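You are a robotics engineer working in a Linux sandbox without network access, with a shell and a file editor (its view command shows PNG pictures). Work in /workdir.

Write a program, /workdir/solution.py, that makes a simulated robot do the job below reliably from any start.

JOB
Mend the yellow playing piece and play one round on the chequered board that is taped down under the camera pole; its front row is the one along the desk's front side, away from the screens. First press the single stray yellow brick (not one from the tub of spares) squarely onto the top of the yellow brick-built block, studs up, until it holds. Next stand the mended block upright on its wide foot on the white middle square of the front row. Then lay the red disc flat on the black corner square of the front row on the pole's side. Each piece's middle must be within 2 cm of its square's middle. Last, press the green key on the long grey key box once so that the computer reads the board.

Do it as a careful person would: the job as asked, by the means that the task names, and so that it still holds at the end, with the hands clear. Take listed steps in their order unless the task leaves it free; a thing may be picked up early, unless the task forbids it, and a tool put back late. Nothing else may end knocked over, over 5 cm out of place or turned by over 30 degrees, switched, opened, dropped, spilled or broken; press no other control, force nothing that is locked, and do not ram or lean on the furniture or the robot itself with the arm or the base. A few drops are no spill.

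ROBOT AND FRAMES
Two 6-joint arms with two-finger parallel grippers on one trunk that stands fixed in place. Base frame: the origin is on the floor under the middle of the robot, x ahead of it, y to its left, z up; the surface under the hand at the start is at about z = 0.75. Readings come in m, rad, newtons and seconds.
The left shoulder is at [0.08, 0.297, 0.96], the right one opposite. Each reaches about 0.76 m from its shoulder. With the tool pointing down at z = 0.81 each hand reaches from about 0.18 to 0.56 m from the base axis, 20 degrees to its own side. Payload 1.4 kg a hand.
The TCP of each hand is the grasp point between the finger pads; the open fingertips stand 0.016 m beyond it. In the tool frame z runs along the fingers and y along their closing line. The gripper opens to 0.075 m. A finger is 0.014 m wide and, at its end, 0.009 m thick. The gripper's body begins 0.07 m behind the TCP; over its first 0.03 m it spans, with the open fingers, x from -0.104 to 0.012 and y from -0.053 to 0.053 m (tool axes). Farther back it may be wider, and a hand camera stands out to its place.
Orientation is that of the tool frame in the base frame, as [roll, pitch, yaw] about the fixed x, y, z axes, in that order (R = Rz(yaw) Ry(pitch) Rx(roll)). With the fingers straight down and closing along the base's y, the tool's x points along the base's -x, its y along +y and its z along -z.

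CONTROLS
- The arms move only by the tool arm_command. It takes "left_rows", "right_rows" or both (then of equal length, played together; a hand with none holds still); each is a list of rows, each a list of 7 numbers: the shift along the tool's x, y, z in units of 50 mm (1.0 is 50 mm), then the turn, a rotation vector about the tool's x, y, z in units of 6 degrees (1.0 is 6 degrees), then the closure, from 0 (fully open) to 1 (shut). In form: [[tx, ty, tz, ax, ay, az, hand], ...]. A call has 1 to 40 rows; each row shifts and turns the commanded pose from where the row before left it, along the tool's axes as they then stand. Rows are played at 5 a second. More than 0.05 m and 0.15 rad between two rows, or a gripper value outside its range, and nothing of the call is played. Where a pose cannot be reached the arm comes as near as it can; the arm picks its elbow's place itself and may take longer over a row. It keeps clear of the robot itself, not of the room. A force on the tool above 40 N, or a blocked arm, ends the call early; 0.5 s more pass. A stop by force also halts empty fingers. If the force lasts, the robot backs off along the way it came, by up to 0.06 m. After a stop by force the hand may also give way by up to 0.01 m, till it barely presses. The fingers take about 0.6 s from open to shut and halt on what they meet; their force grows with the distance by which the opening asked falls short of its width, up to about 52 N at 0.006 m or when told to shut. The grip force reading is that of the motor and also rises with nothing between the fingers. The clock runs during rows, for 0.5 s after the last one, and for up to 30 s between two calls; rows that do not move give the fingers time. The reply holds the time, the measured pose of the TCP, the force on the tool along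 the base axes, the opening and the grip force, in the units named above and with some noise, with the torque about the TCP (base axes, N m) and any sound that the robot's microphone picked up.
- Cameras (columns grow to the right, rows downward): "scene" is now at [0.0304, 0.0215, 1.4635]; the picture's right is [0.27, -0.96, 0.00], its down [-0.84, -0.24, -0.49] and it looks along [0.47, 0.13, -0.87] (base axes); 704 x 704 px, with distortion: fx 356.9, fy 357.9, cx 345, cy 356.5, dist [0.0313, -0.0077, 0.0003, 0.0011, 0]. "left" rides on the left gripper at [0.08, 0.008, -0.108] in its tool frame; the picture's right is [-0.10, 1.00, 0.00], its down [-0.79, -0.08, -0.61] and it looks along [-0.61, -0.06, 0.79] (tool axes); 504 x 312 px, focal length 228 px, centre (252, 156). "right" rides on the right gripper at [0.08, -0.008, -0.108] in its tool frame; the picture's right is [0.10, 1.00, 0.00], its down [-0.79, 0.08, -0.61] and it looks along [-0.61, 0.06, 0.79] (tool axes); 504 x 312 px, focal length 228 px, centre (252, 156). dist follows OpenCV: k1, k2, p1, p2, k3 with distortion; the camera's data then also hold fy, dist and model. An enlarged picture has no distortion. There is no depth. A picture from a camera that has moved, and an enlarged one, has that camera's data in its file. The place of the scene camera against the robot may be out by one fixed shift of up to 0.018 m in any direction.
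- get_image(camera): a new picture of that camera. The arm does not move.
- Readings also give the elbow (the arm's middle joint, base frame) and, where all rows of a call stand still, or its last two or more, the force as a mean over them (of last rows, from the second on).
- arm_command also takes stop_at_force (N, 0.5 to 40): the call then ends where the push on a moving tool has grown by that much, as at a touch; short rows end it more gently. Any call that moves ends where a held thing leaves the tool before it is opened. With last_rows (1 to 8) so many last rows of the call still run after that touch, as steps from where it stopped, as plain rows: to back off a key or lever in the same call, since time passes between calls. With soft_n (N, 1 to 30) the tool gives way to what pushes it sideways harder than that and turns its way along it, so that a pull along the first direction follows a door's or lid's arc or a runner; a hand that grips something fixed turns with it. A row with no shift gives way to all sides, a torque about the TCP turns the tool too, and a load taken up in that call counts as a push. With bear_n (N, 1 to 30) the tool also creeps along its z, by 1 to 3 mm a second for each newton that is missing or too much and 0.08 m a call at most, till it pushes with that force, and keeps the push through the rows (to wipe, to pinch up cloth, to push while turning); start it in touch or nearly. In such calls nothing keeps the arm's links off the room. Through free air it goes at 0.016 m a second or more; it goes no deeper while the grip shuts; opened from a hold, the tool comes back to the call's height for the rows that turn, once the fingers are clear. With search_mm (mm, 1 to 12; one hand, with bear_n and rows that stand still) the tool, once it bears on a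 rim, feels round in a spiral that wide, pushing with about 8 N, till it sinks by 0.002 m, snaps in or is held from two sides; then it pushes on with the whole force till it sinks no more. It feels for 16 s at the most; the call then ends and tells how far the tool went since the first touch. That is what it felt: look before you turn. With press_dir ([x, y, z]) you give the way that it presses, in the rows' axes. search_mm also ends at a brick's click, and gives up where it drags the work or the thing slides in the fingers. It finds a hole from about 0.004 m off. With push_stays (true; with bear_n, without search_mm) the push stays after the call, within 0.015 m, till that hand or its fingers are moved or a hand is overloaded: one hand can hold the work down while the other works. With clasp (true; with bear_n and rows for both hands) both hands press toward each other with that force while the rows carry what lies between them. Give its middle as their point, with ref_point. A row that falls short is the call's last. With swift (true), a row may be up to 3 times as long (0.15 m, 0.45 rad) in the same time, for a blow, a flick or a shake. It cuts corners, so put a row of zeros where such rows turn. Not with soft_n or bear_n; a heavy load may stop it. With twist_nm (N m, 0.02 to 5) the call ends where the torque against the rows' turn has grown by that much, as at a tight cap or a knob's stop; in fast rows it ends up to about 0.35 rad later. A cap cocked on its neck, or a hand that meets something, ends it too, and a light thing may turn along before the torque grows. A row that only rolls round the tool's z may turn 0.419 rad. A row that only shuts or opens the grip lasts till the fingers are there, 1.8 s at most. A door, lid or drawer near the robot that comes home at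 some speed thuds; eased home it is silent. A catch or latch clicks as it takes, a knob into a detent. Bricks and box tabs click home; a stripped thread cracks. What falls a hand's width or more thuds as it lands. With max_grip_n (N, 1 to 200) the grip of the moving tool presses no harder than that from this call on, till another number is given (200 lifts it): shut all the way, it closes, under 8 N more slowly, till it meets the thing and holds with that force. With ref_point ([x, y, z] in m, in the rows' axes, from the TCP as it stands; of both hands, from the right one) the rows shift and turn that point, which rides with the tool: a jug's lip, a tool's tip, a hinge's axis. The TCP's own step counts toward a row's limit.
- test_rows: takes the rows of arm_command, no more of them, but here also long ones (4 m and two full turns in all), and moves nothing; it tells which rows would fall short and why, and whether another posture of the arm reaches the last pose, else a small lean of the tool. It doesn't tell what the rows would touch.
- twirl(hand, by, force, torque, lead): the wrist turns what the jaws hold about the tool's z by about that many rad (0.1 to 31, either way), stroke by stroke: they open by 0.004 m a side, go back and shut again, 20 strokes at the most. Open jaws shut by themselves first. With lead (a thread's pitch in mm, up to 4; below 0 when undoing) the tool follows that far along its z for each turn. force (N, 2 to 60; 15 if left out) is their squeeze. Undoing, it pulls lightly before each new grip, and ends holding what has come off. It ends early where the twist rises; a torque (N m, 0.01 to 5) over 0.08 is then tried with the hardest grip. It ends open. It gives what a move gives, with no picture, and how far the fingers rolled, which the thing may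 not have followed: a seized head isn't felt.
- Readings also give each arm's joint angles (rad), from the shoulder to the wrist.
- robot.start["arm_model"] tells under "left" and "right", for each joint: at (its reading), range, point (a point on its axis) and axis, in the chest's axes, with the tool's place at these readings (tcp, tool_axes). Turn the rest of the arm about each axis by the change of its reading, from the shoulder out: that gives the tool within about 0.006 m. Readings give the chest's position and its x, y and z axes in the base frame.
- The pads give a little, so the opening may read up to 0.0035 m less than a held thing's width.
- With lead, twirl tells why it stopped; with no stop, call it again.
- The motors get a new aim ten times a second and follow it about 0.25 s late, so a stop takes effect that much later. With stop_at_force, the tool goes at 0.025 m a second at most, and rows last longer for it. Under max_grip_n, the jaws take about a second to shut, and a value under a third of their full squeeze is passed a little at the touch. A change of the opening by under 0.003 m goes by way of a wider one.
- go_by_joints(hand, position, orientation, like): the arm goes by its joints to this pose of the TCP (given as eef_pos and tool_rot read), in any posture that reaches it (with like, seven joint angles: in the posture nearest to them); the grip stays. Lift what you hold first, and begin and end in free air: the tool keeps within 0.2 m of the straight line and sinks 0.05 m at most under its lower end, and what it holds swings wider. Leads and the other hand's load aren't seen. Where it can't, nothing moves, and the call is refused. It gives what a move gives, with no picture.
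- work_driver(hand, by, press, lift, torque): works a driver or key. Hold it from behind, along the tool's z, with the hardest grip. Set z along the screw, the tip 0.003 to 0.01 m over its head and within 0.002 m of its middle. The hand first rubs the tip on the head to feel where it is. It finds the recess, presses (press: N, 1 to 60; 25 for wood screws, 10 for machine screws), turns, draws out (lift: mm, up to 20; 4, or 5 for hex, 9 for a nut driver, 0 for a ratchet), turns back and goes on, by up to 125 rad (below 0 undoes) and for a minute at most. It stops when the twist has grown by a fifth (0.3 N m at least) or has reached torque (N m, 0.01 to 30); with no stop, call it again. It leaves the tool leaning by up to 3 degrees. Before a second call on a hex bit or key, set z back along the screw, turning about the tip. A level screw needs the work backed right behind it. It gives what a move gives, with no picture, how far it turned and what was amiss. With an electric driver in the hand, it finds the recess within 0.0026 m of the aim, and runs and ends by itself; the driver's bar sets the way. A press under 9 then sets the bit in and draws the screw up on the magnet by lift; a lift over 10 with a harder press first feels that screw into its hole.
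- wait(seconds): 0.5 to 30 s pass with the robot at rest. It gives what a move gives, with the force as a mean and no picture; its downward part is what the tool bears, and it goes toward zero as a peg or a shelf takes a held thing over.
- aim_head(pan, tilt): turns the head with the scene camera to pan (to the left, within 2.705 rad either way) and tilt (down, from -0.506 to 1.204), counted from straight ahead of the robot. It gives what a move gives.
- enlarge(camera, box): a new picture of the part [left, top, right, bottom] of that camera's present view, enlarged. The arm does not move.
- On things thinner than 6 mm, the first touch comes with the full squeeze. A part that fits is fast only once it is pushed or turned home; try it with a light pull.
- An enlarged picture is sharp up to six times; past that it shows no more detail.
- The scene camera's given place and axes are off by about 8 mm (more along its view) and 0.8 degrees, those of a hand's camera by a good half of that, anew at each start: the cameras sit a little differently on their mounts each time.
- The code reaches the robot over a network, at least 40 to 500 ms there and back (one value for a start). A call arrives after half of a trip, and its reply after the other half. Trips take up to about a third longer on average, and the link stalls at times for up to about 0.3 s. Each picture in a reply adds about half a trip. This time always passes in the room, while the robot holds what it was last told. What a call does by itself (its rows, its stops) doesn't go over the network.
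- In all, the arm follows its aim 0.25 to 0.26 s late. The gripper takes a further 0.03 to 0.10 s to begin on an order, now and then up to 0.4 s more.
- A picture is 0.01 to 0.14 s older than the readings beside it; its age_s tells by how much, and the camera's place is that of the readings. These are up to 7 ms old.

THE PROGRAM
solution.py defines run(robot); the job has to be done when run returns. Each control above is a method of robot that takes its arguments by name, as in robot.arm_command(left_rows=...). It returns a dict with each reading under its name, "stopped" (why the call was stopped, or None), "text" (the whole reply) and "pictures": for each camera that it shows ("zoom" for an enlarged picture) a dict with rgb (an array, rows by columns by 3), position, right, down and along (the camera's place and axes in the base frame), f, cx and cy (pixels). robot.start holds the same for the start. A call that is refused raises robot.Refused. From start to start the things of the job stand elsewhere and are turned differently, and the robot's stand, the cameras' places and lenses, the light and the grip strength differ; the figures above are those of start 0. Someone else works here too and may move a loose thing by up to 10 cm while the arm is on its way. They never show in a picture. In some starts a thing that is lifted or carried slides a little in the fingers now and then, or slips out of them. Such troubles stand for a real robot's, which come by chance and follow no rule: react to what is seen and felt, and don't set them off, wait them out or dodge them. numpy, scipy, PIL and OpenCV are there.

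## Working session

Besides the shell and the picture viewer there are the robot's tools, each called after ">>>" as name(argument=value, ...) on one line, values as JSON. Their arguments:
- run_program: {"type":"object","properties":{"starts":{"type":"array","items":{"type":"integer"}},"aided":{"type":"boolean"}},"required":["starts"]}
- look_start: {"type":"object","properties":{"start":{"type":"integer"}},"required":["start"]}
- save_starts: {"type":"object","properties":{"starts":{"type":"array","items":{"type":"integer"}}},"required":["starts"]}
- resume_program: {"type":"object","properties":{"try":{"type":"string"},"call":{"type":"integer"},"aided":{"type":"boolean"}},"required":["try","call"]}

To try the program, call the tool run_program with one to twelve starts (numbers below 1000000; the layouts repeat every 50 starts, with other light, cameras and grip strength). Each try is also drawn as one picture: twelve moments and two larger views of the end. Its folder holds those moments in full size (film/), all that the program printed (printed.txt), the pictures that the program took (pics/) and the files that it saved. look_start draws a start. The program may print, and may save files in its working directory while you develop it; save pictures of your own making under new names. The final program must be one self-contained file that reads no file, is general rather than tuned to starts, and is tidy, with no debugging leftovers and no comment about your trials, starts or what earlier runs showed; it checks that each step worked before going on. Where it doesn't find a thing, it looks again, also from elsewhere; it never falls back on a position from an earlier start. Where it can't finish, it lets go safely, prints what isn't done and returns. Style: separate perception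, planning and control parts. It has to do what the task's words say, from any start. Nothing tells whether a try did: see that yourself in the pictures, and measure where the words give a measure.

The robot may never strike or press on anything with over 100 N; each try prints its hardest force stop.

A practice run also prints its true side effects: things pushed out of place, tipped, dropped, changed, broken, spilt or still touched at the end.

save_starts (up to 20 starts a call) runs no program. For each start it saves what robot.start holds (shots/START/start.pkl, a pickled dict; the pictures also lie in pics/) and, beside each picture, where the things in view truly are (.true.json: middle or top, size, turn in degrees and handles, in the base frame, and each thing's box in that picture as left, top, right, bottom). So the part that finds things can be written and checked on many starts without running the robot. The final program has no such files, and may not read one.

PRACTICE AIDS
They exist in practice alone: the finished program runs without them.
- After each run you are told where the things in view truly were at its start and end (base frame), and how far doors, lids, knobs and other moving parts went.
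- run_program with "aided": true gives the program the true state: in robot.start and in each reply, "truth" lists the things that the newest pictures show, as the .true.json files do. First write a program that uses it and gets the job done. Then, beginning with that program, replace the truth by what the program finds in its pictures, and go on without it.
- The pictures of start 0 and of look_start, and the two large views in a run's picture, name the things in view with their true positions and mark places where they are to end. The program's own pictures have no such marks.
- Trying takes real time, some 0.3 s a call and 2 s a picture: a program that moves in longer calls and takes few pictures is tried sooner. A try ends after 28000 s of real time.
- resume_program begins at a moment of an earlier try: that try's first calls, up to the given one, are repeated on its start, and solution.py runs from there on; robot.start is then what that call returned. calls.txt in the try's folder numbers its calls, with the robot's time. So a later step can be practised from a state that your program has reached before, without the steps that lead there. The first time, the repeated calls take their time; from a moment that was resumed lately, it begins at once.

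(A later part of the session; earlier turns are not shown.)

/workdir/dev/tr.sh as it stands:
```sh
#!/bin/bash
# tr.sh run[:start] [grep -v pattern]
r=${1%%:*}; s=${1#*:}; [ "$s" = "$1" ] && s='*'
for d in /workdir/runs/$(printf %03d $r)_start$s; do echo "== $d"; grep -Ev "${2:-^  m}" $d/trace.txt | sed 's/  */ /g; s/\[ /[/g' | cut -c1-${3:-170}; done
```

>>> run_program(starts=[22,26,32,33,51,35,36,37,39,50,61,74])

```text
start 22: the program ran to its end; ended at 265 s after 177 calls; force stops 0; side effects: none; picture: runs/030_start22/film.png
truly, at the start (base frame, m): middle brick middle [0.233, 0.075, 0.774], turned -175.0 degrees; block middle [0.232, 0.083, 0.755], turned -175.0 degrees; front centre square top [0.529, 0.113, 0.753], turned -90.0 degrees; disc middle [0.357, -0.011, 0.753], turned 28.0 degrees; front right square top [0.529, 0.055, 0.753], turned -90.0 degrees; read key middle [0.549, -0.194, 0.782], slid to -0.0 (shut 0.0, open 0.002); top brick middle [0.32, 0.18, 0.755], turned -90.0 degrees; lower brick middle [0.233, 0.075, 0.764], turned -175.0 degrees; foot brick middle [0.234, 0.067, 0.755], turned -175.0 degrees; hint key middle [0.549, -0.228, 0.781], slid to -0.0 (shut 0.0, open 0.002); new key middle [0.549, -0.262, 0.781], slid to -0.0 (shut 0.0, open 0.002); key box middle [0.545, -0.27, 0.765], turned -90.0 degrees; save key middle [0.549, -0.296, 0.781], slid to -0.0 (shut 0.0, open 0.002); level dial middle [0.547, -0.34, 0.788], turned to 0.0 degrees (shut 0.0, open 70.0); camera lead middle [0.709, -0.176, 1.079]; camera shutter middle [0.573, 0.091, 1.225], slid to 0.022 (shut 0.0, open 0.022)
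truly, at the end (base frame, m): middle brick middle [0.529, 0.116, 0.777], turned -105.0 degrees; block middle [0.521, 0.118, 0.758], turned -105.0 degrees; front centre square top [0.529, 0.113, 0.753], turned -90.0 degrees; disc middle [0.528, 0.049, 0.756], turned 20.0 degrees; front right square top [0.529, 0.055, 0.753], turned -90.0 degrees; read key middle [0.549, -0.194, 0.782], slid to -0.0 (shut 0.0, open 0.002); level dial middle [0.547, -0.34, 0.788], turned to 0.0 degrees (shut 0.0, open 70.0); save key middle [0.549, -0.296, 0.781], slid to -0.0 (shut 0.0, open 0.002); new key middle [0.549, -0.262, 0.781], slid to -0.0 (shut 0.0, open 0.002); key box middle [0.545, -0.27, 0.765], turned -90.0 degrees; white wire middle [0.55, 0.45, 0.754]; hint key middle [0.549, -0.228, 0.781], slid to -0.0 (shut 0.0, open 0.002); piece tray middle [0.575, -0.485, 0.761], turned -90.0 degrees; red wire middle [0.589, 0.468, 0.754]; top brick middle [0.529, 0.116, 0.787], turned -105.0 degrees; lower brick middle [0.529, 0.116, 0.768], turned -105.0 degrees
truly, parts that move: read key slides from 0 (shut) to 2 (open) mm: -0 at the start, -0 to 1.5 on the way, -0 at the end; hint key slides from 0 (shut) to 2 (open) mm: -0 at the start, -0 to -0 on the way, -0 at the end; new key slides from 0 (shut) to 2 (open) mm: -0 at the start, -0 to -0 on the way, -0 at the end; save key slides from 0 (shut) to 2 (open) mm: -0 at the start, -0 to -0 on the way, -0 at the end; level dial turns from 0 (shut) to 70 (open) degrees: 0 at the start, 0 to 0 on the way, 0 at the end; camera shutter slides from 0 (shut) to 22 (open) mm: 22 at the start, 22 to 22 on the way, 22 at the end; upright monitor power key slides from 0 (shut) to 2 (open) mm: -0 at the start, -0 to -0 on the way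, -0 at the end
t79 press<press snap 
t251 sink<tap click 
All steps are done.

start 26: the program ran to its end; ended at 279 s after 176 calls; force stops 0; side effects: none; picture: runs/030_start26/film.png
truly, at the start (base frame, m): middle brick middle [0.435, 0.031, 0.774], turned -101.0 degrees; block middle [0.427, 0.033, 0.755], turned -101.0 degrees; front centre square top [0.579, 0.163, 0.753], turned -90.0 degrees; disc middle [0.332, -0.163, 0.753], turned -1.0 degrees; front right square top [0.579, 0.105, 0.753], turned -90.0 degrees; read key middle [0.599, -0.144, 0.782], slid to -0.0 (shut 0.0, open 0.002); top brick middle [0.37, 0.23, 0.755], turned -90.0 degrees; lower brick middle [0.435, 0.031, 0.764], turned -101.0 degrees; camera shutter middle [0.623, 0.141, 1.225], slid to 0.022 (shut 0.0, open 0.022); hint key middle [0.599, -0.178, 0.781], slid to -0.0 (shut 0.0, open 0.002); new key middle [0.599, -0.212, 0.781], slid to -0.0 (shut 0.0, open 0.002); white wire middle [0.6, 0.501, 0.754]; key box middle [0.595, -0.22, 0.765], turned -90.0 degrees; save key middle [0.599, -0.246, 0.781], slid to -0.0 (shut 0.0, open 0.002)
truly, at the end (base frame, m): middle brick middle [0.581, 0.168, 0.777], turned -107.0 degrees; block middle [0.573, 0.17, 0.758], turned -107.0 degrees; front centre square top [0.579, 0.163, 0.753], turned -90.0 degrees; disc middle [0.582, 0.099, 0.756], turned 13.0 degrees; front right square top [0.579, 0.105, 0.753], turned -90.0 degrees; read key middle [0.599, -0.144, 0.782], slid to -0.0 (shut 0.0, open 0.002); level dial middle [0.597, -0.29, 0.788], turned to 0.0 degrees (shut 0.0, open 70.0); save key middle [0.599, -0.246, 0.781], slid to -0.0 (shut 0.0, open 0.002); white wire middle [0.6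, 0.501, 0.754]; new key middle [0.599, -0.212, 0.781], slid to -0.0 (shut 0.0, open 0.002); key box middle [0.595, -0.22, 0.765], turned -90.0 degrees; top brick middle [0.581, 0.168, 0.787], turned -107.0 degrees; piece tray middle [0.625, -0.435, 0.761], turned -90.0 degrees; lower brick middle [0.581, 0.168, 0.768], turned -107.0 degrees; hint key middle [0.599, -0.178, 0.781], slid to -0.0 (shut 0.0, open 0.002); foot brick middle [0.588, 0.165, 0.758], turned -107.0 degrees
truly, parts that move: read key slides from 0 (shut) to 2 (open) mm: -0 at the start, -0 to 1.5 on the way, -0 at the end; camera shutter slides from 0 (shut) to 22 (open) mm: 22 at the start, 22 to 22 on the way, 22 at the end; hint key slides from 0 (shut) to 2 (open) mm: -0 at the start, -0 to -0 on the way, -0 at the end; new key slides from 0 (shut) to 2 (open) mm: -0 at the start, -0 to -0 on the way, -0 at the end; save key slides from 0 (shut) to 2 (open) mm: -0 at the start, -0 to -0 on the way, -0 at the end; level dial turns from 0 (shut) to 70 (open) degrees: 0 at the start, 0 to 0 on the way, 0 at the end; upright monitor power key slides from 0 (shut) to 2 (open) mm: -0 at the start, -0 to -0 on the way, -0 at the end; brighter key slides from 0 (shut) to 2 (open) mm: -0 at the start, -0 to -0 on the way, -0 at the end
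t76 press<press snap 
t264 sink<tap click 
All steps are done.

start 32: the program ran to its end; ended at 385 s after 204 calls; force stops 0; side effects: none; picture: runs/030_start32/film.png
truly, at the start (base frame, m): middle brick middle [0.399, 0.205, 0.774], turned 150.0 degrees; block middle [0.403, 0.212, 0.755], turned 150.0 degrees; front centre square top [0.666, -0.012, 0.753], turned -135.0 degrees; disc middle [0.489, 0.001, 0.753], turned -94.0 degrees; front right square top [0.625, -0.053, 0.753], turned -135.0 degrees; read key middle [0.463, -0.243, 0.782], slid to -0.0 (shut 0.0, open 0.002); lower brick middle [0.399, 0.205, 0.764], turned 150.0 degrees; foot brick middle [0.395, 0.198, 0.755], turned 150.0 degrees; hint key middle [0.439, -0.267, 0.781], slid to -0.0 (shut 0.0, open 0.002); new key middle [0.415, -0.291, 0.781], slid to -0.0 (shut 0.0, open 0.002); key box middle [0.407, -0.293, 0.765], turned -135.0 degrees; save key middle [0.391, -0.315, 0.781], slid to -0.0 (shut 0.0, open 0.002); level dial middle [0.359, -0.344, 0.788], turned to 0.0 degrees (shut 0.0, open 70.0); top brick middle [0.566, 0.184, 0.755], turned -135.0 degrees; camera lead middle [0.589, -0.343, 1.079]; piece tray middle [0.276, -0.467, 0.761], turned -135.0 degrees
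truly, at the end (base frame, m): middle brick middle [0.668, -0.007, 0.777], turned 59.0 degrees; block middle [0.675, -0.011, 0.758], turned 59.0 degrees; front centre square top [0.666, -0.012, 0.753], turned -135.0 degrees; disc middle [0.621, -0.059, 0.756], turned -43.0 degrees; front right square top [0.625, -0.053, 0.753], turned -135.0 degrees; read key middle [0.463, -0.243, 0.782], slid to -0.0 (shut 0.0, open 0.002); level dial middle [0.359, -0.344, 0.788], turned to 0.0 degrees (shut 0.0, open 70.0); piece tray middle [0.276, -0.467, 0.761], turned -135.0 degrees; save key middle [0.391, -0.315, 0.781], slid to -0.0 (shut 0.0, open 0.002); new key middle [0.415, -0.291, 0.781], slid to -0.0 (shut 0.0, open 0.002); key box middle [0.407, -0.293, 0.765], turned -135.0 degrees; hint key middle [0.439, -0.267, 0.781], slid to -0.0 (shut 0.0, open 0.002); spare brick middle [0.424, -0.541, 0.759], turned -48.0 degrees; spare brick middle [0.439, -0.526, 0.759], turned -45.0 degrees; kitchen scale middle [0.141, -0.594, 0.759], turned -135.0 degrees; spare brick middle [0.455, -0.51, 0.759], turned -40.0 degrees
truly, parts that move: read key slides from 0 (shut) to 2 (open) mm: -0 at the start, -0 to 1.5 on the way, -0 at the end; hint key slides from 0 (shut) to 2 (open) mm: -0 at the start, -0 to -0 on the way, -0 at the end; new key slides from 0 (shut) to 2 (open) mm: -0 at the start, -0 to -0 on the way, -0 at the end; save key slides from 0 (shut) to 2 (open) mm: -0 at the start, -0 to -0 on the way, -0 at the end; level dial turns from 0 (shut) to 70 (open) degrees: 0 at the start, 0 to 0 on the way, 0 at the end; computer power key slides from 0 (shut) to 2 (open) mm: -0 at the start, -0 to -0 on the way, -0 at the end; camera shutter slides from 0 (shut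) to 22 (open) mm: 22 at the start, 22 to 22 on the way, 22 at the end; upright monitor power key slides from 0 (shut) to 2 (open) mm: -0 at the start, -0 to -0 on the way, -0 at the end
t90 press<press snap 
Setback: the disc is not where it was
Setback: the right arm cannot go there
Setback: the right arm cannot go there
Setback: the right arm cannot go there
Setback: the right arm cannot go there
Setback: the right arm cannot go there
Setback: the right arm cannot go there
t370 sink<tap click 
All steps are done.

start 33: the program ran to its end; ended at 339 s after 177 calls; force stops 0; side effects: none; picture: runs/030_start33/film.png
truly, at the start (base frame, m): middle brick middle [0.261, 0.193, 0.774], turned 130.0 degrees; block middle [0.267, 0.198, 0.755], turned 130.0 degrees; front centre square top [0.529, 0.163, 0.753], turned -90.0 degrees; disc middle [0.254, -0.037, 0.753], turned 12.0 degrees; front right square top [0.529, 0.105, 0.753], turned -90.0 degrees; read key middle [0.549, -0.144, 0.782], slid to -0.0 (shut 0.0, open 0.002); top brick middle [0.32, 0.23, 0.755], turned -90.0 degrees; lower brick middle [0.261, 0.193, 0.764], turned 130.0 degrees; foot brick middle [0.255, 0.188, 0.755], turned 130.0 degrees; hint key middle [0.549, -0.178, 0.781], slid to -0.0 (shut 0.0, open 0.002); new key middle [0.549, -0.212, 0.781], slid to -0.0 (shut 0.0, open 0.002); key box middle [0.545, -0.22, 0.765], turned -90.0 degrees; save key middle [0.549, -0.246, 0.781], slid to -0.0 (shut 0.0, open 0.002); level dial middle [0.547, -0.29, 0.788], turned to 0.0 degrees (shut 0.0, open 70.0); camera shutter middle [0.573, 0.141, 1.225], slid to 0.022 (shut 0.0, open 0.022); camera lead middle [0.709, -0.126, 1.079]
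truly, at the end (base frame, m): middle brick middle [0.528, 0.17, 0.777], turned 59.0 degrees; block middle [0.535, 0.166, 0.758], turned 59.0 degrees; front centre square top [0.529, 0.163, 0.753], turned -90.0 degrees; disc middle [0.534, 0.099, 0.756], turned 34.0 degrees; front right square top [0.529, 0.105, 0.753], turned -90.0 degrees; read key middle [0.549, -0.144, 0.782], slid to -0.0 (shut 0.0, open 0.002); level dial middle [0.547, -0.29, 0.788], turned to 0.0 degrees (shut 0.0, open 70.0); save key middle [0.549, -0.246, 0.781], slid to -0.0 (shut 0.0, open 0.002); new key middle [0.549, -0.212, 0.781], slid to -0.0 (shut 0.0, open 0.002); key box middle [0.545, -0.22, 0.765], turned -90.0 degrees; white wire middle [0.55, 0.501, 0.754]; piece tray middle [0.575, -0.435, 0.761], turned -90.0 degrees; top brick middle [0.528, 0.17, 0.787], turned -121.0 degrees; hint key middle [0.549, -0.178, 0.781], slid to -0.0 (shut 0.0, open 0.002); foot brick middle [0.521, 0.174, 0.758], turned 59.0 degrees; lower brick middle [0.528, 0.17, 0.768], turned 59.0 degrees
truly, parts that move: read key slides from 0 (shut) to 2 (open) mm: -0 at the start, -0 to 1.5 on the way, -0 at the end; hint key slides from 0 (shut) to 2 (open) mm: -0 at the start, -0 to -0 on the way, -0 at the end; new key slides from 0 (shut) to 2 (open) mm: -0 at the start, -0 to -0 on the way, -0 at the end; save key slides from 0 (shut) to 2 (open) mm: -0 at the start, -0 to -0 on the way, -0 at the end; level dial turns from 0 (shut) to 70 (open) degrees: 0 at the start, 0 to 0 on the way, 0 at the end; camera shutter slides from 0 (shut) to 22 (open) mm: 22 at the start, 22 to 22 on the way, 22 at the end; upright monitor power key slides from 0 (shut) to 2 (open) mm: -0 at the start, -0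 to -0 on the way, -0 at the end; brighter key slides from 0 (shut) to 2 (open) mm: -0 at the start, -0 to -0 on the way, -0 at the end
t106 press<press snap 
t322 sink<tap click 
All steps are done.

start 51: the program ran to its end; ended at 380 s after 211 calls; force stops 0; side effects: none; picture: runs/030_start51/film.png
truly, at the start (base frame, m): middle brick middle [0.368, 0.158, 0.774], turned -154.0 degrees; block middle [0.364, 0.165, 0.755], turned -154.0 degrees; front centre square top [0.479, 0.163, 0.753], turned -90.0 degrees; disc middle [0.221, -0.052, 0.753], turned -60.0 degrees; front right square top [0.479, 0.105, 0.753], turned -90.0 degrees; read key middle [0.499, -0.144, 0.782], slid to -0.0 (shut 0.0, open 0.002); lower brick middle [0.368, 0.158, 0.764], turned -154.0 degrees; top brick middle [0.27, 0.23, 0.755], turned -90.0 degrees; foot brick middle [0.372, 0.151, 0.755], turned -154.0 degrees; new key middle [0.499, -0.212, 0.781], slid to -0.0 (shut 0.0, open 0.002); key box middle [0.495, -0.22, 0.765], turned -90.0 degrees; save key middle [0.499, -0.246, 0.781], slid to -0.0 (shut 0.0, open 0.002); white wire middle [0.5, 0.501, 0.754]; level dial middle [0.497, -0.29, 0.788], turned to 0.0 degrees (shut 0.0, open 70.0); red wire middle [0.539, 0.518, 0.754]; camera shutter middle [0.523, 0.141, 1.225], slid to 0.022 (shut 0.0, open 0.022)
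truly, at the end (base frame, m): middle brick middle [0.479, 0.168, 0.777], turned -105.0 degrees; block middle [0.471, 0.17, 0.758], turned -105.0 degrees; front centre square top [0.479, 0.163, 0.753], turned -90.0 degrees; disc middle [0.481, 0.102, 0.756], turned 2.0 degrees; front right square top [0.479, 0.105, 0.753], turned -90.0 degrees; read key middle [0.499, -0.144, 0.782], slid to -0.0 (shut 0.0, open 0.002); level dial middle [0.497, -0.29, 0.788], turned to 0.0 degrees (shut 0.0, open 70.0); save key middle [0.499, -0.246, 0.781], slid to -0.0 (shut 0.0, open 0.002); white wire middle [0.5, 0.501, 0.754]; piece tray middle [0.525, -0.435, 0.761], turned -90.0 degrees; new key middle [0.499, -0.212, 0.781], slid to -0.0 (shut 0.0, open 0.002); key box middle [0.495, -0.22, 0.765], turned -90.0 degrees; top brick middle [0.479, 0.168, 0.787], turned 75.0 degrees; hint key middle [0.499, -0.178, 0.781], slid to -0.0 (shut 0.0, open 0.002); lower brick middle [0.479, 0.168, 0.768], turned -105.0 degrees; foot brick middle [0.487, 0.166, 0.758], turned -105.0 degrees
truly, parts that move: read key slides from 0 (shut) to 2 (open) mm: -0 at the start, -0 to 1.5 on the way, -0 at the end; new key slides from 0 (shut) to 2 (open) mm: -0 at the start, -0 to -0 on the way, -0 at the end; save key slides from 0 (shut) to 2 (open) mm: -0 at the start, -0 to -0 on the way, -0 at the end; level dial turns from 0 (shut) to 70 (open) degrees: 0 at the start, 0 to 0 on the way, 0 at the end; camera shutter slides from 0 (shut) to 22 (open) mm: 22 at the start, 22 to 22 on the way, 22 at the end; hint key slides from 0 (shut) to 2 (open) mm: -0 at the start, -0 to -0 on the way, -0 at the end
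t91 press<press snap 
t363 sink<tap click 
All steps are done.

start 35: the program ran to its end; ended at 382 s after 198 calls; force stops 0; side effects: none; picture: runs/030_start35/film.png
truly, at the start (base frame, m): middle brick middle [0.37, -0.028, 0.774], turned 84.0 degrees; block middle [0.378, -0.029, 0.755], turned 84.0 degrees; front centre square top [0.529, 0.113, 0.753], turned -90.0 degrees; disc middle [0.261, -0.201, 0.753], turned -72.0 degrees; front right square top [0.529, 0.055, 0.753], turned -90.0 degrees; read key middle [0.549, -0.194, 0.782], slid to -0.0 (shut 0.0, open 0.002); top brick middle [0.32, 0.18, 0.755], turned -90.0 degrees; lower brick middle [0.37, -0.028, 0.764], turned 84.0 degrees; hint key middle [0.549, -0.228, 0.781], slid to -0.0 (shut 0.0, open 0.002); foot brick middle [0.362, -0.027, 0.755], turned 84.0 degrees; new key middle [0.549, -0.262, 0.781], slid to -0.0 (shut 0.0, open 0.002); key box middle [0.545, -0.27, 0.765], turned -90.0 degrees; save key middle [0.549, -0.296, 0.781], slid to -0.0 (shut 0.0, open 0.002); level dial middle [0.547, -0.34, 0.788], turned to 0.0 degrees (shut 0.0, open 70.0); camera shutter middle [0.573, 0.091, 1.225], slid to 0.022 (shut 0.0, open 0.022); camera lead middle [0.709, -0.176, 1.079]
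truly, at the end (base frame, m): middle brick middle [0.53, 0.116, 0.777], turned 75.0 degrees; block middle [0.538, 0.114, 0.758], turned 75.0 degrees; front centre square top [0.529, 0.113, 0.753], turned -90.0 degrees; disc middle [0.531, 0.047, 0.756], turned -69.0 degrees; front right square top [0.529, 0.055, 0.753], turned -90.0 degrees; read key middle [0.549, -0.194, 0.782], slid to -0.0 (shut 0.0, open 0.002); level dial middle [0.547, -0.34, 0.788], turned to 0.0 degrees (shut 0.0, open 70.0); save key middle [0.549, -0.296, 0.781], slid to -0.0 (shut 0.0, open 0.002); new key middle [0.549, -0.262, 0.781], slid to -0.0 (shut 0.0, open 0.002); key box middle [0.545, -0.27, 0.765], turned -90.0 degrees; white wire middle [0.55, 0.45, 0.754]; hint key middle [0.549, -0.228, 0.781], slid to -0.0 (shut 0.0, open 0.002); piece tray middle [0.575, -0.485, 0.761], turned -90.0 degrees; red wire middle [0.589, 0.468, 0.754]; top brick middle [0.53, 0.116, 0.787], turned -105.0 degrees; foot brick middle [0.522, 0.118, 0.758], turned 75.0 degrees
truly, parts that move: read key slides from 0 (shut) to 2 (open) mm: -0 at the start, -0 to 1.5 on the way, -0 at the end; hint key slides from 0 (shut) to 2 (open) mm: -0 at the start, -0 to -0 on the way, -0 at the end; new key slides from 0 (shut) to 2 (open) mm: -0 at the start, -0 to -0 on the way, -0 at the end; save key slides from 0 (shut) to 2 (open) mm: -0 at the start, -0 to -0 on the way, -0 at the end; level dial turns from 0 (shut) to 70 (open) degrees: 0 at the start, 0 to 0 on the way, 0 at the end; camera shutter slides from 0 (shut) to 22 (open) mm: 22 at the start, 22 to 22 on the way, 22 at the end; wide monitor power key slides from 0 (shut) to 2 (open) mm: -0 at the start, -0 to -0 on the way, -0 at the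 end; upright monitor power key slides from 0 (shut) to 2 (open) mm: -0 at the start, -0 to -0 on the way, -0 at the end
t143 press<press snap 
t362 sink<tap click 
All steps are done.

start 36: the program ran to its end; ended at 415 s after 214 calls; force stops 0; side effects: none; picture: runs/030_start36/film.png
truly, at the start (base frame, m): middle brick middle [0.363, 0.143, 0.774], turned -117.0 degrees; block middle [0.356, 0.147, 0.755], turned -117.0 degrees; front centre square top [0.479, 0.163, 0.753], turned -90.0 degrees; disc middle [0.266, -0.168, 0.753], turned -67.0 degrees; front right square top [0.479, 0.105, 0.753], turned -90.0 degrees; read key middle [0.499, -0.144, 0.782], slid to -0.0 (shut 0.0, open 0.002); top brick middle [0.27, 0.23, 0.755], turned -90.0 degrees; lower brick middle [0.363, 0.143, 0.764], turned -117.0 degrees; foot brick middle [0.37, 0.139, 0.755], turned -117.0 degrees; hint key middle [0.499, -0.178, 0.781], slid to -0.0 (shut 0.0, open 0.002); new key middle [0.499, -0.212, 0.781], slid to -0.0 (shut 0.0, open 0.002); camera shutter middle [0.523, 0.141, 1.225], slid to 0.022 (shut 0.0, open 0.022); key box middle [0.495, -0.22, 0.765], turned -90.0 degrees; save key middle [0.499, -0.246, 0.781], slid to -0.0 (shut 0.0, open 0.002); white wire middle [0.5, 0.5, 0.754]; level dial middle [0.497, -0.29, 0.788], turned to 0.0 degrees (shut 0.0, open 70.0)
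truly, at the end (base frame, m): middle brick middle [0.474, 0.166, 0.777], turned -15.0 degrees; block middle [0.472, 0.158, 0.758], turned -15.0 degrees; front centre square top [0.479, 0.163, 0.753], turned -90.0 degrees; disc middle [0.478, 0.1, 0.756], turned -43.0 degrees; front right square top [0.479, 0.105, 0.753], turned -90.0 degrees; read key middle [0.499, -0.144, 0.782], slid to -0.0 (shut 0.0, open 0.002); level dial middle [0.497, -0.29, 0.788], turned to 0.0 degrees (shut 0.0, open 70.0); save key middle [0.499, -0.246, 0.781], slid to -0.0 (shut 0.0, open 0.002); white wire middle [0.5, 0.5, 0.754]; new key middle [0.499, -0.212, 0.781], slid to -0.0 (shut 0.0, open 0.002); piece tray middle [0.525, -0.435, 0.761], turned -90.0 degrees; key box middle [0.495, -0.22, 0.765], turned -90.0 degrees; top brick middle [0.474, 0.166, 0.787], turned 165.0 degrees; hint key middle [0.499, -0.178, 0.781], slid to -0.0 (shut 0.0, open 0.002); lower brick middle [0.474, 0.166, 0.768], turned -15.0 degrees; foot brick middle [0.476, 0.173, 0.758], turned -15.0 degrees
truly, parts that move: read key slides from 0 (shut) to 2 (open) mm: -0 at the start, -0 to 1.5 on the way, -0 at the end; hint key slides from 0 (shut) to 2 (open) mm: -0 at the start, -0 to -0 on the way, -0 at the end; new key slides from 0 (shut) to 2 (open) mm: -0 at the start, -0 to -0 on the way, -0 at the end; camera shutter slides from 0 (shut) to 22 (open) mm: 22 at the start, 22 to 22 on the way, 22 at the end; save key slides from 0 (shut) to 2 (open) mm: -0 at the start, -0 to -0 on the way, -0 at the end; level dial turns from 0 (shut) to 70 (open) degrees: 0 at the start, 0 to 0 on the way, 0 at the end; upright monitor power key slides from 0 (shut) to 2 (open) mm: -0 at the start, -0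 to -0 on the way, -0 at the end
t116 press<press snap 
t260 rise<pick_up  stopped in row 7 (left hand): the held thing left the tool; the commanded pose i
Setback: stopped in row 7 (left hand): the held thing left the tool; the commanded pose is now the measured one
t396 sink<tap click 
All steps are done.

start 37: the program ran to its end; ended at 287 s after 186 calls; force stops 0; side effects: none; picture: runs/030_start37/film.png
truly, at the start (base frame, m): middle brick middle [0.335, -0.061, 0.774], turned -168.0 degrees; block middle [0.333, -0.053, 0.755], turned -168.0 degrees; front centre square top [0.579, 0.113, 0.753], turned -90.0 degrees; disc middle [0.434, -0.011, 0.753], turned 59.0 degrees; front right square top [0.579, 0.055, 0.753], turned -90.0 degrees; read key middle [0.599, -0.194, 0.782], slid to -0.0 (shut 0.0, open 0.002); lower brick middle [0.335, -0.061, 0.764], turned -168.0 degrees; foot brick middle [0.337, -0.069, 0.755], turned -168.0 degrees; top brick middle [0.37, 0.18, 0.755], turned -90.0 degrees; hint key middle [0.599, -0.228, 0.781], slid to -0.0 (shut 0.0, open 0.002); new key middle [0.599, -0.262, 0.781], slid to -0.0 (shut 0.0, open 0.002); key box middle [0.595, -0.27, 0.765], turned -90.0 degrees; save key middle [0.599, -0.296, 0.781], slid to -0.0 (shut 0.0, open 0.002); camera shutter middle [0.623, 0.091, 1.225], slid to 0.022 (shut 0.0, open 0.022); level dial middle [0.597, -0.34, 0.788], turned to 0.0 degrees (shut 0.0, open 70.0)
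truly, at the end (base frame, m): middle brick middle [0.58, 0.12, 0.777], turned -106.0 degrees; block middle [0.572, 0.122, 0.758], turned -106.0 degrees; front centre square top [0.579, 0.113, 0.753], turned -90.0 degrees; disc middle [0.588, 0.052, 0.756], turned 97.0 degrees; front right square top [0.579, 0.055, 0.753], turned -90.0 degrees; read key middle [0.599, -0.194, 0.782], slid to -0.0 (shut 0.0, open 0.002); level dial middle [0.597, -0.34, 0.788], turned to 0.0 degrees (shut 0.0, open 70.0); save key middle [0.599, -0.296, 0.781], slid to -0.0 (shut 0.0, open 0.002); new key middle [0.599, -0.262, 0.781], slid to -0.0 (shut 0.0, open 0.002); key box middle [0.595, -0.27, 0.765], turned -90.0 degrees; white wire middle [0.6, 0.45, 0.754]; hint key middle [0.599, -0.228, 0.781], slid to -0.0 (shut 0.0, open 0.002); piece tray middle [0.625, -0.485, 0.761], turned -90.0 degrees; red wire middle [0.639, 0.468, 0.754]
truly, parts that move: read key slides from 0 (shut) to 2 (open) mm: -0 at the start, -0 to 1.5 on the way, -0 at the end; hint key slides from 0 (shut) to 2 (open) mm: -0 at the start, -0 to -0 on the way, -0 at the end; new key slides from 0 (shut) to 2 (open) mm: -0 at the start, -0 to -0 on the way, -0 at the end; save key slides from 0 (shut) to 2 (open) mm: -0 at the start, -0 to -0 on the way, -0 at the end; camera shutter slides from 0 (shut) to 22 (open) mm: 22 at the start, 22 to 22 on the way, 22 at the end; level dial turns from 0 (shut) to 70 (open) degrees: 0 at the start, 0 to 0 on the way, 0 at the end; dimmer key slides from 0 (shut) to 2 (open) mm: -0 at the start, -0 to -0 on the way, -0 at the end; upright monitor power key slides from 0 (shut) to 2 (open) mm: -0 at the start, -0 to -0 on the way, -0 at the end
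t92 press<press snap 
t272 sink<tap click 
All steps are done.

start 39: the program ran to its end; ended at 283 s after 178 calls; force stops 0; side effects: none; picture: runs/030_start39/film.png
truly, at the start (base frame, m): middle brick middle [0.276, 0.087, 0.774], turned -112.0 degrees; block middle [0.269, 0.09, 0.755], turned -112.0 degrees; front centre square top [0.579, 0.113, 0.753], turned -90.0 degrees; disc middle [0.401, -0.151, 0.753], turned 3.0 degrees; front right square top [0.579, 0.055, 0.753], turned -90.0 degrees; read key middle [0.599, -0.194, 0.782], slid to -0.0 (shut 0.0, open 0.002); top brick middle [0.37, 0.18, 0.755], turned -90.0 degrees; lower brick middle [0.276, 0.087, 0.764], turned -112.0 degrees; foot brick middle [0.283, 0.084, 0.755], turned -112.0 degrees; hint key middle [0.599, -0.228, 0.781], slid to -0.0 (shut 0.0, open 0.002); new key middle [0.599, -0.262, 0.781], slid to -0.0 (shut 0.0, open 0.002); key box middle [0.595, -0.27, 0.765], turned -90.0 degrees; save key middle [0.599, -0.296, 0.781], slid to -0.0 (shut 0.0, open 0.002); level dial middle [0.597, -0.34, 0.788], turned to 0.0 degrees (shut 0.0, open 70.0); white wire middle [0.6, 0.451, 0.754]; camera shutter middle [0.623, 0.091, 1.225], slid to 0.022 (shut 0.0, open 0.022)
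truly, at the end (base frame, m): middle brick middle [0.578, 0.117, 0.777], turned -15.0 degrees; block middle [0.576, 0.109, 0.758], turned -15.0 degrees; front centre square top [0.579, 0.113, 0.753], turned -90.0 degrees; disc middle [0.585, 0.054, 0.756], turned 22.0 degrees; front right square top [0.579, 0.055, 0.753], turned -90.0 degrees; read key middle [0.599, -0.194, 0.782], slid to -0.0 (shut 0.0, open 0.002); level dial middle [0.597, -0.34, 0.788], turned to 0.0 degrees (shut 0.0, open 70.0); save key middle [0.599, -0.296, 0.781], slid to -0.0 (shut 0.0, open 0.002); new key middle [0.599, -0.262, 0.781], slid to -0.0 (shut 0.0, open 0.002); key box middle [0.595, -0.27, 0.765], turned -90.0 degrees; white wire middle [0.6, 0.451, 0.754]; hint key middle [0.599, -0.228, 0.781], slid to -0.0 (shut 0.0, open 0.002); piece tray middle [0.625, -0.485, 0.761], turned -90.0 degrees; red wire middle [0.639, 0.468, 0.754]
truly, parts that move: read key slides from 0 (shut) to 2 (open) mm: -0 at the start, -0 to 1.5 on the way, -0 at the end; hint key slides from 0 (shut) to 2 (open) mm: -0 at the start, -0 to -0 on the way, -0 at the end; new key slides from 0 (shut) to 2 (open) mm: -0 at the start, -0 to -0 on the way, -0 at the end; save key slides from 0 (shut) to 2 (open) mm: -0 at the start, -0 to -0 on the way, -0 at the end; level dial turns from 0 (shut) to 70 (open) degrees: 0 at the start, 0 to 0 on the way, 0 at the end; camera shutter slides from 0 (shut) to 22 (open) mm: 22 at the start, 22 to 22 on the way, 22 at the end; dimmer key slides from 0 (shut) to 2 (open) mm: -0 at the start, -0 to -0 on the way, -0 at the end; wide monitor power key slides from 0 (shut) to 2 (open) mm: -0 at the start, -0 to -0 on the way, -0 at the end
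t75 press<press snap 
t269 sink<tap click 
All steps are done.

start 50: the program ran to its end; ended at 257 s after 172 calls; force stops 0; side effects: none; picture: runs/030_start50/film.png
truly, at the start (base frame, m): middle brick middle [0.296, 0.117, 0.774], turned 129.0 degrees; block middle [0.302, 0.122, 0.755], turned 129.0 degrees; front centre square top [0.479, 0.163, 0.753], turned -90.0 degrees; disc middle [0.254, 0.031, 0.753], turned -83.0 degrees; front right square top [0.479, 0.105, 0.753], turned -90.0 degrees; read key middle [0.499, -0.144, 0.782], slid to -0.0 (shut 0.0, open 0.002); top brick middle [0.27, 0.23, 0.755], turned -90.0 degrees; lower brick middle [0.296, 0.117, 0.764], turned 129.0 degrees; foot brick middle [0.29, 0.112, 0.755], turned 129.0 degrees; key box middle [0.495, -0.22, 0.765], turned -90.0 degrees; save key middle [0.499, -0.246, 0.781], slid to -0.0 (shut 0.0, open 0.002); level dial middle [0.497, -0.29, 0.788], turned to 0.0 degrees (shut 0.0, open 70.0); white wire middle [0.5, 0.501, 0.754]; camera shutter middle [0.523, 0.141, 1.225], slid to 0.022 (shut 0.0, open 0.022); red wire middle [0.539, 0.518, 0.754]; blue data plug middle [0.619, 0.459, 0.758], turned -62.0 degrees
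truly, at the end (base frame, m): middle brick middle [0.476, 0.165, 0.777], turned 165.0 degrees; block middle [0.478, 0.173, 0.758], turned 165.0 degrees; front centre square top [0.479, 0.163, 0.753], turned -90.0 degrees; disc middle [0.481, 0.097, 0.756], turned -54.0 degrees; front right square top [0.479, 0.105, 0.753], turned -90.0 degrees; read key middle [0.499, -0.144, 0.782], slid to -0.0 (shut 0.0, open 0.002); level dial middle [0.497, -0.29, 0.788], turned to 0.0 degrees (shut 0.0, open 70.0); save key middle [0.499, -0.246, 0.781], slid to -0.0 (shut 0.0, open 0.002); white wire middle [0.5, 0.501, 0.754]; new key middle [0.499, -0.212, 0.781], slid to -0.0 (shut 0.0, open 0.002); piece tray middle [0.525, -0.435, 0.761], turned -90.0 degrees; key box middle [0.495, -0.22, 0.765], turned -90.0 degrees; top brick middle [0.476, 0.165, 0.787], turned -15.0 degrees; lower brick middle [0.476, 0.165, 0.768], turned 165.0 degrees; hint key middle [0.499, -0.178, 0.781], slid to -0.0 (shut 0.0, open 0.002); foot brick middle [0.474, 0.157, 0.758], turned 165.0 degrees
truly, parts that move: read key slides from 0 (shut) to 2 (open) mm: -0 at the start, -0 to 1.5 on the way, -0 at the end; save key slides from 0 (shut) to 2 (open) mm: -0 at the start, -0 to -0 on the way, -0 at the end; level dial turns from 0 (shut) to 70 (open) degrees: 0 at the start, 0 to 0 on the way, 0 at the end; camera shutter slides from 0 (shut) to 22 (open) mm: 22 at the start, 22 to 22 on the way, 22 at the end; new key slides from 0 (shut) to 2 (open) mm: -0 at the start, -0 to -0 on the way, -0 at the end; hint key slides from 0 (shut) to 2 (open) mm: -0 at the start, -0 to -0 on the way, -0 at the end
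t74 press<press snap 
t243 sink<tap click 
All steps are done.

start 61: the program ran to its end; ended at 284 s after 164 calls; force stops 0; side effects: none; picture: runs/030_start61/film.png
truly, at the start (base frame, m): middle brick middle [0.448, 0.105, 0.774], turned -102.0 degrees; block middle [0.44, 0.107, 0.755], turned -102.0 degrees; front centre square top [0.666, -0.012, 0.753], turned -135.0 degrees; disc middle [0.316, 0.076, 0.753], turned 5.0 degrees; front right square top [0.625, -0.053, 0.753], turned -135.0 degrees; read key middle [0.463, -0.243, 0.782], slid to -0.0 (shut 0.0, open 0.002); lower brick middle [0.448, 0.105, 0.764], turned -102.0 degrees; foot brick middle [0.455, 0.104, 0.755], turned -102.0 degrees; hint key middle [0.439, -0.267, 0.781], slid to -0.0 (shut 0.0, open 0.002); top brick middle [0.566, 0.184, 0.755], turned -135.0 degrees; new key middle [0.415, -0.291, 0.781], slid to -0.0 (shut 0.0, open 0.002); save key middle [0.391, -0.315, 0.781], slid to -0.0 (shut 0.0, open 0.002); key box middle [0.407, -0.293, 0.765], turned -135.0 degrees; level dial middle [0.359, -0.344, 0.788], turned to 0.0 degrees (shut 0.0, open 70.0); camera lead middle [0.589, -0.343, 1.079]; piece tray middle [0.276, -0.467, 0.761], turned -135.0 degrees
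truly, at the end (base frame, m): middle brick middle [0.665, -0.006, 0.777], turned -30.0 degrees; block middle [0.661, -0.013, 0.758], turned -30.0 degrees; front centre square top [0.666, -0.012, 0.753], turned -135.0 degrees; disc middle [0.629, -0.059, 0.756], turned -31.0 degrees; front right square top [0.625, -0.053, 0.753], turned -135.0 degrees; read key middle [0.463, -0.243, 0.782], slid to -0.0 (shut 0.0, open 0.002); level dial middle [0.359, -0.344, 0.788], turned to 0.0 degrees (shut 0.0, open 70.0); piece tray middle [0.276, -0.467, 0.761], turned -135.0 degrees; save key middle [0.391, -0.315, 0.781], slid to -0.0 (shut 0.0, open 0.002); new key middle [0.415, -0.291, 0.781], slid to -0.0 (shut 0.0, open 0.002); key box middle [0.407, -0.293, 0.765], turned -135.0 degrees; hint key middle [0.439, -0.267, 0.781], slid to -0.0 (shut 0.0, open 0.002); spare brick middle [0.424, -0.541, 0.759], turned -48.0 degrees; spare brick middle [0.439, -0.526, 0.759], turned -45.0 degrees; spare brick middle [0.455, -0.51, 0.759], turned -40.0 degrees; kitchen scale middle [0.141, -0.594, 0.759], turned -135.0 degrees
truly, parts that move: read key slides from 0 (shut) to 2 (open) mm: -0 at the start, -0 to 1.5 on the way, -0 at the end; hint key slides from 0 (shut) to 2 (open) mm: -0 at the start, -0 to -0 on the way, -0 at the end; new key slides from 0 (shut) to 2 (open) mm: -0 at the start, -0 to -0 on the way, -0 at the end; save key slides from 0 (shut) to 2 (open) mm: -0 at the start, -0 to -0 on the way, -0 at the end; level dial turns from 0 (shut) to 70 (open) degrees: 0 at the start, 0 to 0 on the way, 0 at the end; upright monitor power key slides from 0 (shut) to 2 (open) mm: -0 at the start, -0 to -0 on the way, -0 at the end; wide monitor power key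 slides from 0 (shut) to 2 (open) mm: -0 at the start, -0 to -0 on the way, -0 at the end
t85 press<press snap 
t270 sink<tap click 
All steps are done.

start 74: the program ran to its end; ended at 401 s after 220 calls; force stops 0; side effects: none; picture: runs/030_start74/film.png
truly, at the start (base frame, m): middle brick middle [0.451, 0.239, 0.774], turned -158.0 degrees; block middle [0.448, 0.247, 0.755], turned -158.0 degrees; front centre square top [0.666, -0.012, 0.753], turned -135.0 degrees; disc middle [0.267, -0.077, 0.753], turned -61.0 degrees; front right square top [0.625, -0.053, 0.753], turned -135.0 degrees; read key middle [0.463, -0.242, 0.782], slid to -0.0 (shut 0.0, open 0.002); lower brick middle [0.451, 0.239, 0.764], turned -158.0 degrees; foot brick middle [0.454, 0.232, 0.755], turned -158.0 degrees; hint key middle [0.439, -0.266, 0.781], slid to -0.0 (shut 0.0, open 0.002); new key middle [0.415, -0.291, 0.781], slid to -0.0 (shut 0.0, open 0.002); save key middle [0.391, -0.315, 0.781], slid to -0.0 (shut 0.0, open 0.002); key box middle [0.407, -0.293, 0.765], turned -135.0 degrees; top brick middle [0.566, 0.184, 0.755], turned -135.0 degrees; level dial middle [0.359, -0.344, 0.788], turned to 0.0 degrees (shut 0.0, open 70.0); camera lead middle [0.589, -0.343, 1.079]; piece tray middle [0.276, -0.467, 0.761], turned -135.0 degrees
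truly, at the end (base frame, m): middle brick middle [0.664, -0.006, 0.777], turned 149.0 degrees; block middle [0.668, 0.001, 0.758], turned 149.0 degrees; front centre square top [0.666, -0.012, 0.753], turned -135.0 degrees; disc middle [0.629, -0.054, 0.756], turned -135.0 degrees; front right square top [0.625, -0.053, 0.753], turned -135.0 degrees; read key middle [0.463, -0.242, 0.782], slid to -0.0 (shut 0.0, open 0.002); level dial middle [0.359, -0.344, 0.788], turned to 0.0 degrees (shut 0.0, open 70.0); piece tray middle [0.276, -0.467, 0.761], turned -135.0 degrees; save key middle [0.391, -0.315, 0.781], slid to -0.0 (shut 0.0, open 0.002); new key middle [0.415, -0.291, 0.781], slid to -0.0 (shut 0.0, open 0.002); key box middle [0.407, -0.293, 0.765], turned -135.0 degrees; hint key middle [0.439, -0.266, 0.781], slid to -0.0 (shut 0.0, open 0.002); spare brick middle [0.424, -0.541, 0.759], turned -48.0 degrees; spare brick middle [0.439, -0.526, 0.759], turned -45.0 degrees; spare brick middle [0.455, -0.51, 0.759], turned -40.0 degrees; kitchen scale middle [0.142, -0.594, 0.759], turned -135.0 degrees
truly, parts that move: read key slides from 0 (shut) to 2 (open) mm: -0 at the start, -0 to 1.5 on the way, -0 at the end; hint key slides from 0 (shut) to 2 (open) mm: -0 at the start, -0 to -0 on the way, -0 at the end; new key slides from 0 (shut) to 2 (open) mm: -0 at the start, -0 to -0 on the way, -0 at the end; save key slides from 0 (shut) to 2 (open) mm: -0 at the start, -0 to -0 on the way, -0 at the end; level dial turns from 0 (shut) to 70 (open) degrees: 0 at the start, 0 to 0 on the way, 0 at the end; computer power key slides from 0 (shut) to 2 (open) mm: -0 at the start, -0 to -0 on the way, -0 at the end; upright monitor power key slides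 from 0 (shut) to 2 (open) mm: -0 at the start, -0 to -0 on the way, -0 at the end; wide monitor power key slides from 0 (shut) to 2 (open) mm: -0 at the start, -0 to -0 on the way, -0 at the end
Setback: the block is not where it was
t185 press<press snap 
t385 sink<tap click 
All steps are done.
```

```bash
cd /workdir; cp -r src /tmp/src_030; dev/tr.sh 30:32 'NONE|is_taped' 220 | grep -n -B14 -A22 "disc is not where" | cut -c1-260 | head -70
```

```text
102- m95 l sink<touch_down t175 [658.5 -17.9 813.6] F1.4 op31.3 
103- m96 l set_opening<let_go t177 [658.6 -17.5 813.5] F2.2 op40.3 
104- m97 l rise<release t179 [656.3 -15.5 862.1] F-3.3 op40.3 
105- m98 l travel<park t185 [262.6 381. 968.3] F1.6 op40.3 
106- p38 find_pieces e97 o0.77 up1.0 MENDED 0.64 [661.1 9.5 750.9 0. 0. 58.4]
107- p39 find_pieces e60 o0.88 up1.0 DISC 0.89 [469.9 18.1 765.3 0. -0. -0.1]
108-explain_fits mended block [659.3 9.5 753. -0. -0. 58.4]; disc [479.4 18.5 750. -0. -0. -0.1]
109-plan_transfer disc right m0.99 w49 hold [-0. 36.8 -37. ] goal [610.6 -38.2 753. -0. 0. -15.8]
110- m104 r travel<sight t199 [470.7 11.5 826.8] F1.2 op63.0 
111- p41 sight_piece e71 o0.93 up1.0 DISC 0.89 [480. -6.7 744.6 1.4 -1.2 5. ]
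112- m107 r sight<grip t202 [472.1 -11.3 813.8] F-1.8 op63.0 
113- m108 r run_in<straddle t203 [476.6 -9. 785.5] F2.0 op63.0 
114- m109 r run_in<straddle t206 [478.8 -11.4 772.2] F2.1 op63.0 
115- m110 r run_in<straddle t208 [472.7 -11.4 767.5] F2.4 op63.0 
116:PRINT Setback: the disc is not where it was
117- m112 r rise<recover t211 [470.4 -14. 824.5] F-3.5 op63.0 
118- m113 r travel<park t217 [262.3 -379.9 970.6] F0.5 op63.0 
119- p44 find_pieces e107 o0.82 up1.0 MENDED 0.65 [660.5 9.4 751.6 0. -0. 58.4]
120- p45 find_pieces e66 o0.90 up1.0 DISC 0.89 [469.8 18.1 765.5 0. -0. -0.1]
121-explain_fits mended block [659.3 9.4 753. -0. 0. 58.4]; disc [479.4 18.5 750. -0. 0. -0.1]
122-plan_transfer disc right m0.99 w49 hold [0. 36.8 -78.4] goal [610.6 -38.2 753. -0. 0. -60.8]
123- m119 r travel<sight t234 [479. 10.6 827.4] F0.8 op63.0 
124- p47 sight_piece e80 o0.97 up1.0 DISC 0.92 [481.8 -7.1 746.5 0.3 3.9 0.2]
125- m122 r sight<grip t237 [480.4 -12.4 824.5] F0.3 op63.0 
126- m123 r run_in<straddle t239 [484.3 -12.9 779.3] F2.0 op63.0 
127- m124 r run_in<straddle t241 [484. -15. 770.8] F2.5 op63.0 
128- m125 r run_in<straddle t244 [481.7 -13.5 771.7] F1.6 op63.0 
129- p48 track_piece e52 o0.83 up1.0 DISC 0.88 [485.6 -5.6 746.3 -0.3 4.2 36.3]
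130- m127 r run_in<straddle t248 [488.7 -11.8 770.8] F0.7 op63.0 
131- p49 track_piece e57 o0.89 up1.0 DISC 0.84 [489.3 -6.9 752.2 -1.3 4.1 43.6]
132- m129 r run_in<straddle t249 [490.3 -13.7 779.7] F-1.8 op63.0 (row 2: joint 4 at its end (1 is at the shoulder); short by 0.008 m and 0.035 rad)
133-PRINT Setback: the right arm cannot go there
134- m130 r rise<recover t251 [494.6 -11.5 822.8] F-1.0 op63.0 (row 5: joint 4 at its end (1 is at the shoulder); short by 0.01 m and 0.0 rad)
135-PRINT Setback: the right arm cannot go there
136- m131 r rise<recover t252 [487.9 -15.2 834.9] F-0.7 op63.0 (row 3: joint 4 at its end (1 is at the shoulder); short by 0.011 m and 0.0 rad)
137-PRINT Setback: the right arm cannot go there
138- m132 r travel<park t254 [489.2 -14.5 848.7] F-0.9 op63.0 (row 1: joint 4 at its end (1 is at the shoulder); short by 0.017 m and 0.0 rad)
```

```bash
cd /workdir; dev/tr.sh 30:36 'NONE|is_taped' 200 | grep -B26 -A14 "PRINT Setback" | head -70; dev/tr.sh 30:74 'is_taped' 200 | grep -B16 -A6 "PRINT Setback" | head -40
```

```text
 m106 l sink<touch_down t204 [474.9 165.8 787.7] F1.1 op31.3 
 m107 l sink<touch_down t206 [475.7 164.9 785.9] F0.8 op31.3 
 m108 l sink<touch_down t207 [475.1 165.5 784.9] F1.4 op31.3 
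 m109 l sink<touch_down t209 [475.5 165.9 784.7] F2.0 op31.3 
 m110 l sink<touch_down t210 [475.8 165.9 784.7] F3.0 op31.3 
 m111 l sink<touch_down t212 [475.7 165.3 784.6] F1.2 op31.3 
 m112 l set_opening<let_go t213 [474.9 165.4 783.8] F0.8 op40.5 
 m113 l rise<release t216 [472.3 167. 840.2] F-2.6 op40.5 
 m114 l travel<park t223 [262. 380.6 966.5] F0.4 op40.5 
 p46 find_pieces e112 o0.86 up1.0 MENDED 0.60 [492.2 176.5 743.7 -0. -0. 165.9]
 p48 find_pieces e73 o0.96 up1.0 DISC 0.88 [280.3 -159. 760.4 0. -0. 0. ]
explain_fits mended block [486.2 174.2 753. 0. -0. 165.9]; disc [283.8 -161.3 750. -0. 0. 0. ]
plan_transfer disc left m1.10 w49 hold [0. 19.6 61.5] goal [493. 110.4 753. -0. 0. 1. ]
 m121 l travel<sight t240 [283.5 -158.4 829.1] F0.1 op63.3 
 p50 sight_piece e70 o0.94 up1.0 DISC 0.86 [271.6 -154.8 753.6 2.3 0.5 8.5]
 m124 l sight<grip t243 [272.8 -152. 829.3] F-0.8 op63.3 
 m125 l run_in<straddle t245 [269.4 -155. 792.2] F1.4 op63.3 
 m126 l run_in<straddle t247 [269.2 -152.8 781. ] F1.2 op63.3 
 p51 track_piece e64 o0.94 up1.0 DISC 0.82 [270.4 -157.6 752.4 2.3 0.4 7.9]
 m128 l run_in<straddle t250 [269.4 -156.5 780.6] F1.9 op63.3 
 p52 track_piece e65 o0.94 up1.0 DISC 0.83 [270.3 -157.8 752.7 2.4 0.4 -3.2]
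 m130 l sink<straddle t253 [269.3 -157.1 769.8] F1.8 op63.3 
 p53 track_piece e63 o0.94 up1.0 DISC 0.81 [270.8 -158.9 751.9 2.2 0.1 -12.9]
 m132 l sink<straddle t255 [269.3 -157.2 769. ] F3.2 op63.3 
 m133 l set_opening<grip t258 [268.7 -157.6 768.5] F2.2 op48.2 
 m134 l rise<pick_up t260 [269.6 -155.1 800.8] F-4.0 op36.3 stopped in row 7 (left hand): the held thing left the tool; the commanded pose is now the measured one 
PRINT Setback: stopped in row 7 (left hand): the held thing left the tool; the commanded pose is now the measured one
 m135 l rise<give_up t262 [269.1 -152.8 817.6] F-2.3 op0.2 
 m136 l rise<release t265 [269.6 -152. 873.5] F-0.9 op0.2 
 m137 l travel<park t272 [262.8 380.4 969.6] F1.4 op0.2 
 p55 find_pieces e110 o0.86 up1.0 MENDED 0.61 [491.9 176.4 744.1 -0. -0. 165.9]
 p57 find_pieces e73 o0.93 up1.0 DISC 0.89 [283.2 -152.2 760.1 0. -0. -0. ]
explain_fits mended block [486.2 174.2 753. 0. 0. 165.9]; disc [286.7 -154.4 750. -0. 0. -0. ]
plan_transfer disc left m1.09 w49 hold [-0. 19.6 104.1] goal [493. 110.4 753. -0. 0. 46. ]
 m144 l travel<sight t289 [289.6 -147.4 826.4] F0.4 op62.9 
 p59 sight_piece e72 o0.96 up1.0 DISC 0.87 [274. -150.4 753.4 1.4 1.2 6.2]
 m147 l sight<grip t292 [276.7 -148.4 825.7] F0.2 op62.9 
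 m148 l run_in<straddle t294 [276.5 -148.3 796. ] F1.8 op62.9 
 m149 l run_in<straddle t297 [275.6 -146.5 782.3] F1.5 op62.9 
 p60 track_piece e69 o0.95 up1.0 DISC 0.84 [273.7 -152.3 752.5 1.4 1. 9.2]
 m151 l run_in<straddle t300 [273.3 -150.4 780.5] F2.1 op62.9 
 p12 track_piece e80 o0.89 up1.0 BRICK 0.71 [568.8 182.1 754.9 -0.7 -2.4 42.7]
 m30 l sink<straddle t53 [567.6 183.7 774.6] F1.5 op45.8 
 m31 l set_opening<grip t55 [567.9 183.7 773.8] F1.6 op30.4 
 m32 l rise<pick_up t57 [565. 185.2 802.9] F-2.9 op30.4 
 p13 gauge_hold edges BRICK 0.75 [566.2 183.8 783.9 -0.8 -1.2 42. ]
gauge_hold [-6.3 -0.1 -18. 0. 22.7 90. ]
 m34 l travel<carry_over t62 [457.9 247.7 818.3] F-1.5 op30.4 
 p14 gauge_hold edges BRICK 0.76 [458.1 246.5 799.2 0.7 0.2 22.2]
gauge_hold [-6.3 -0.1 -18.1 0. 22.6 90. ]
 p16 sight_piece e53 o0.60 up1.0 BLOCK 0.78 [457. 238.9 754.3 -0.8 -3.3 20.2]
 m38 l run_in<approach t66 [453.1 242.9 818.6] F-1.2 op30.4 
 m39 l run_in<approach t68 [457.8 241.2 824. ] F1.5 op30.4 
 m40 l run_in<approach t70 [451.9 239.7 812.6] F1.9 op30.4 
 p17 gauge_hold edges BRICK 0.73 [453.4 238.1 793.5 -0.3 -3.9 20.8]
gauge_hold [-6.2 -0.1 -18.2 0. 22.7 90. ]
 p18 track_piece BLOCK NONE ['0.76']
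PRINT Setback: the block is not where it was
 m43 l rise<give_up t74 [449.8 240.5 831.7] F-3.3 op30.4 
 m44 l travel<give_up t78 [567.9 183. 834.6] F0.2 op30.4 
 m45 l run_in<set_down t80 [567.6 183.1 821.7] F2.0 op30.4 
 m46 l run_in<set_down t82 [567.3 183.6 811.4] F1.9 op30.4 
 m47 l run_in<set_down t85 [564.6 184.9 807.2] F0.4 op30.4 
 m48 l sink<touch_down t86 [564.5 184.7 807.1] F-0.2 op30.4 
```

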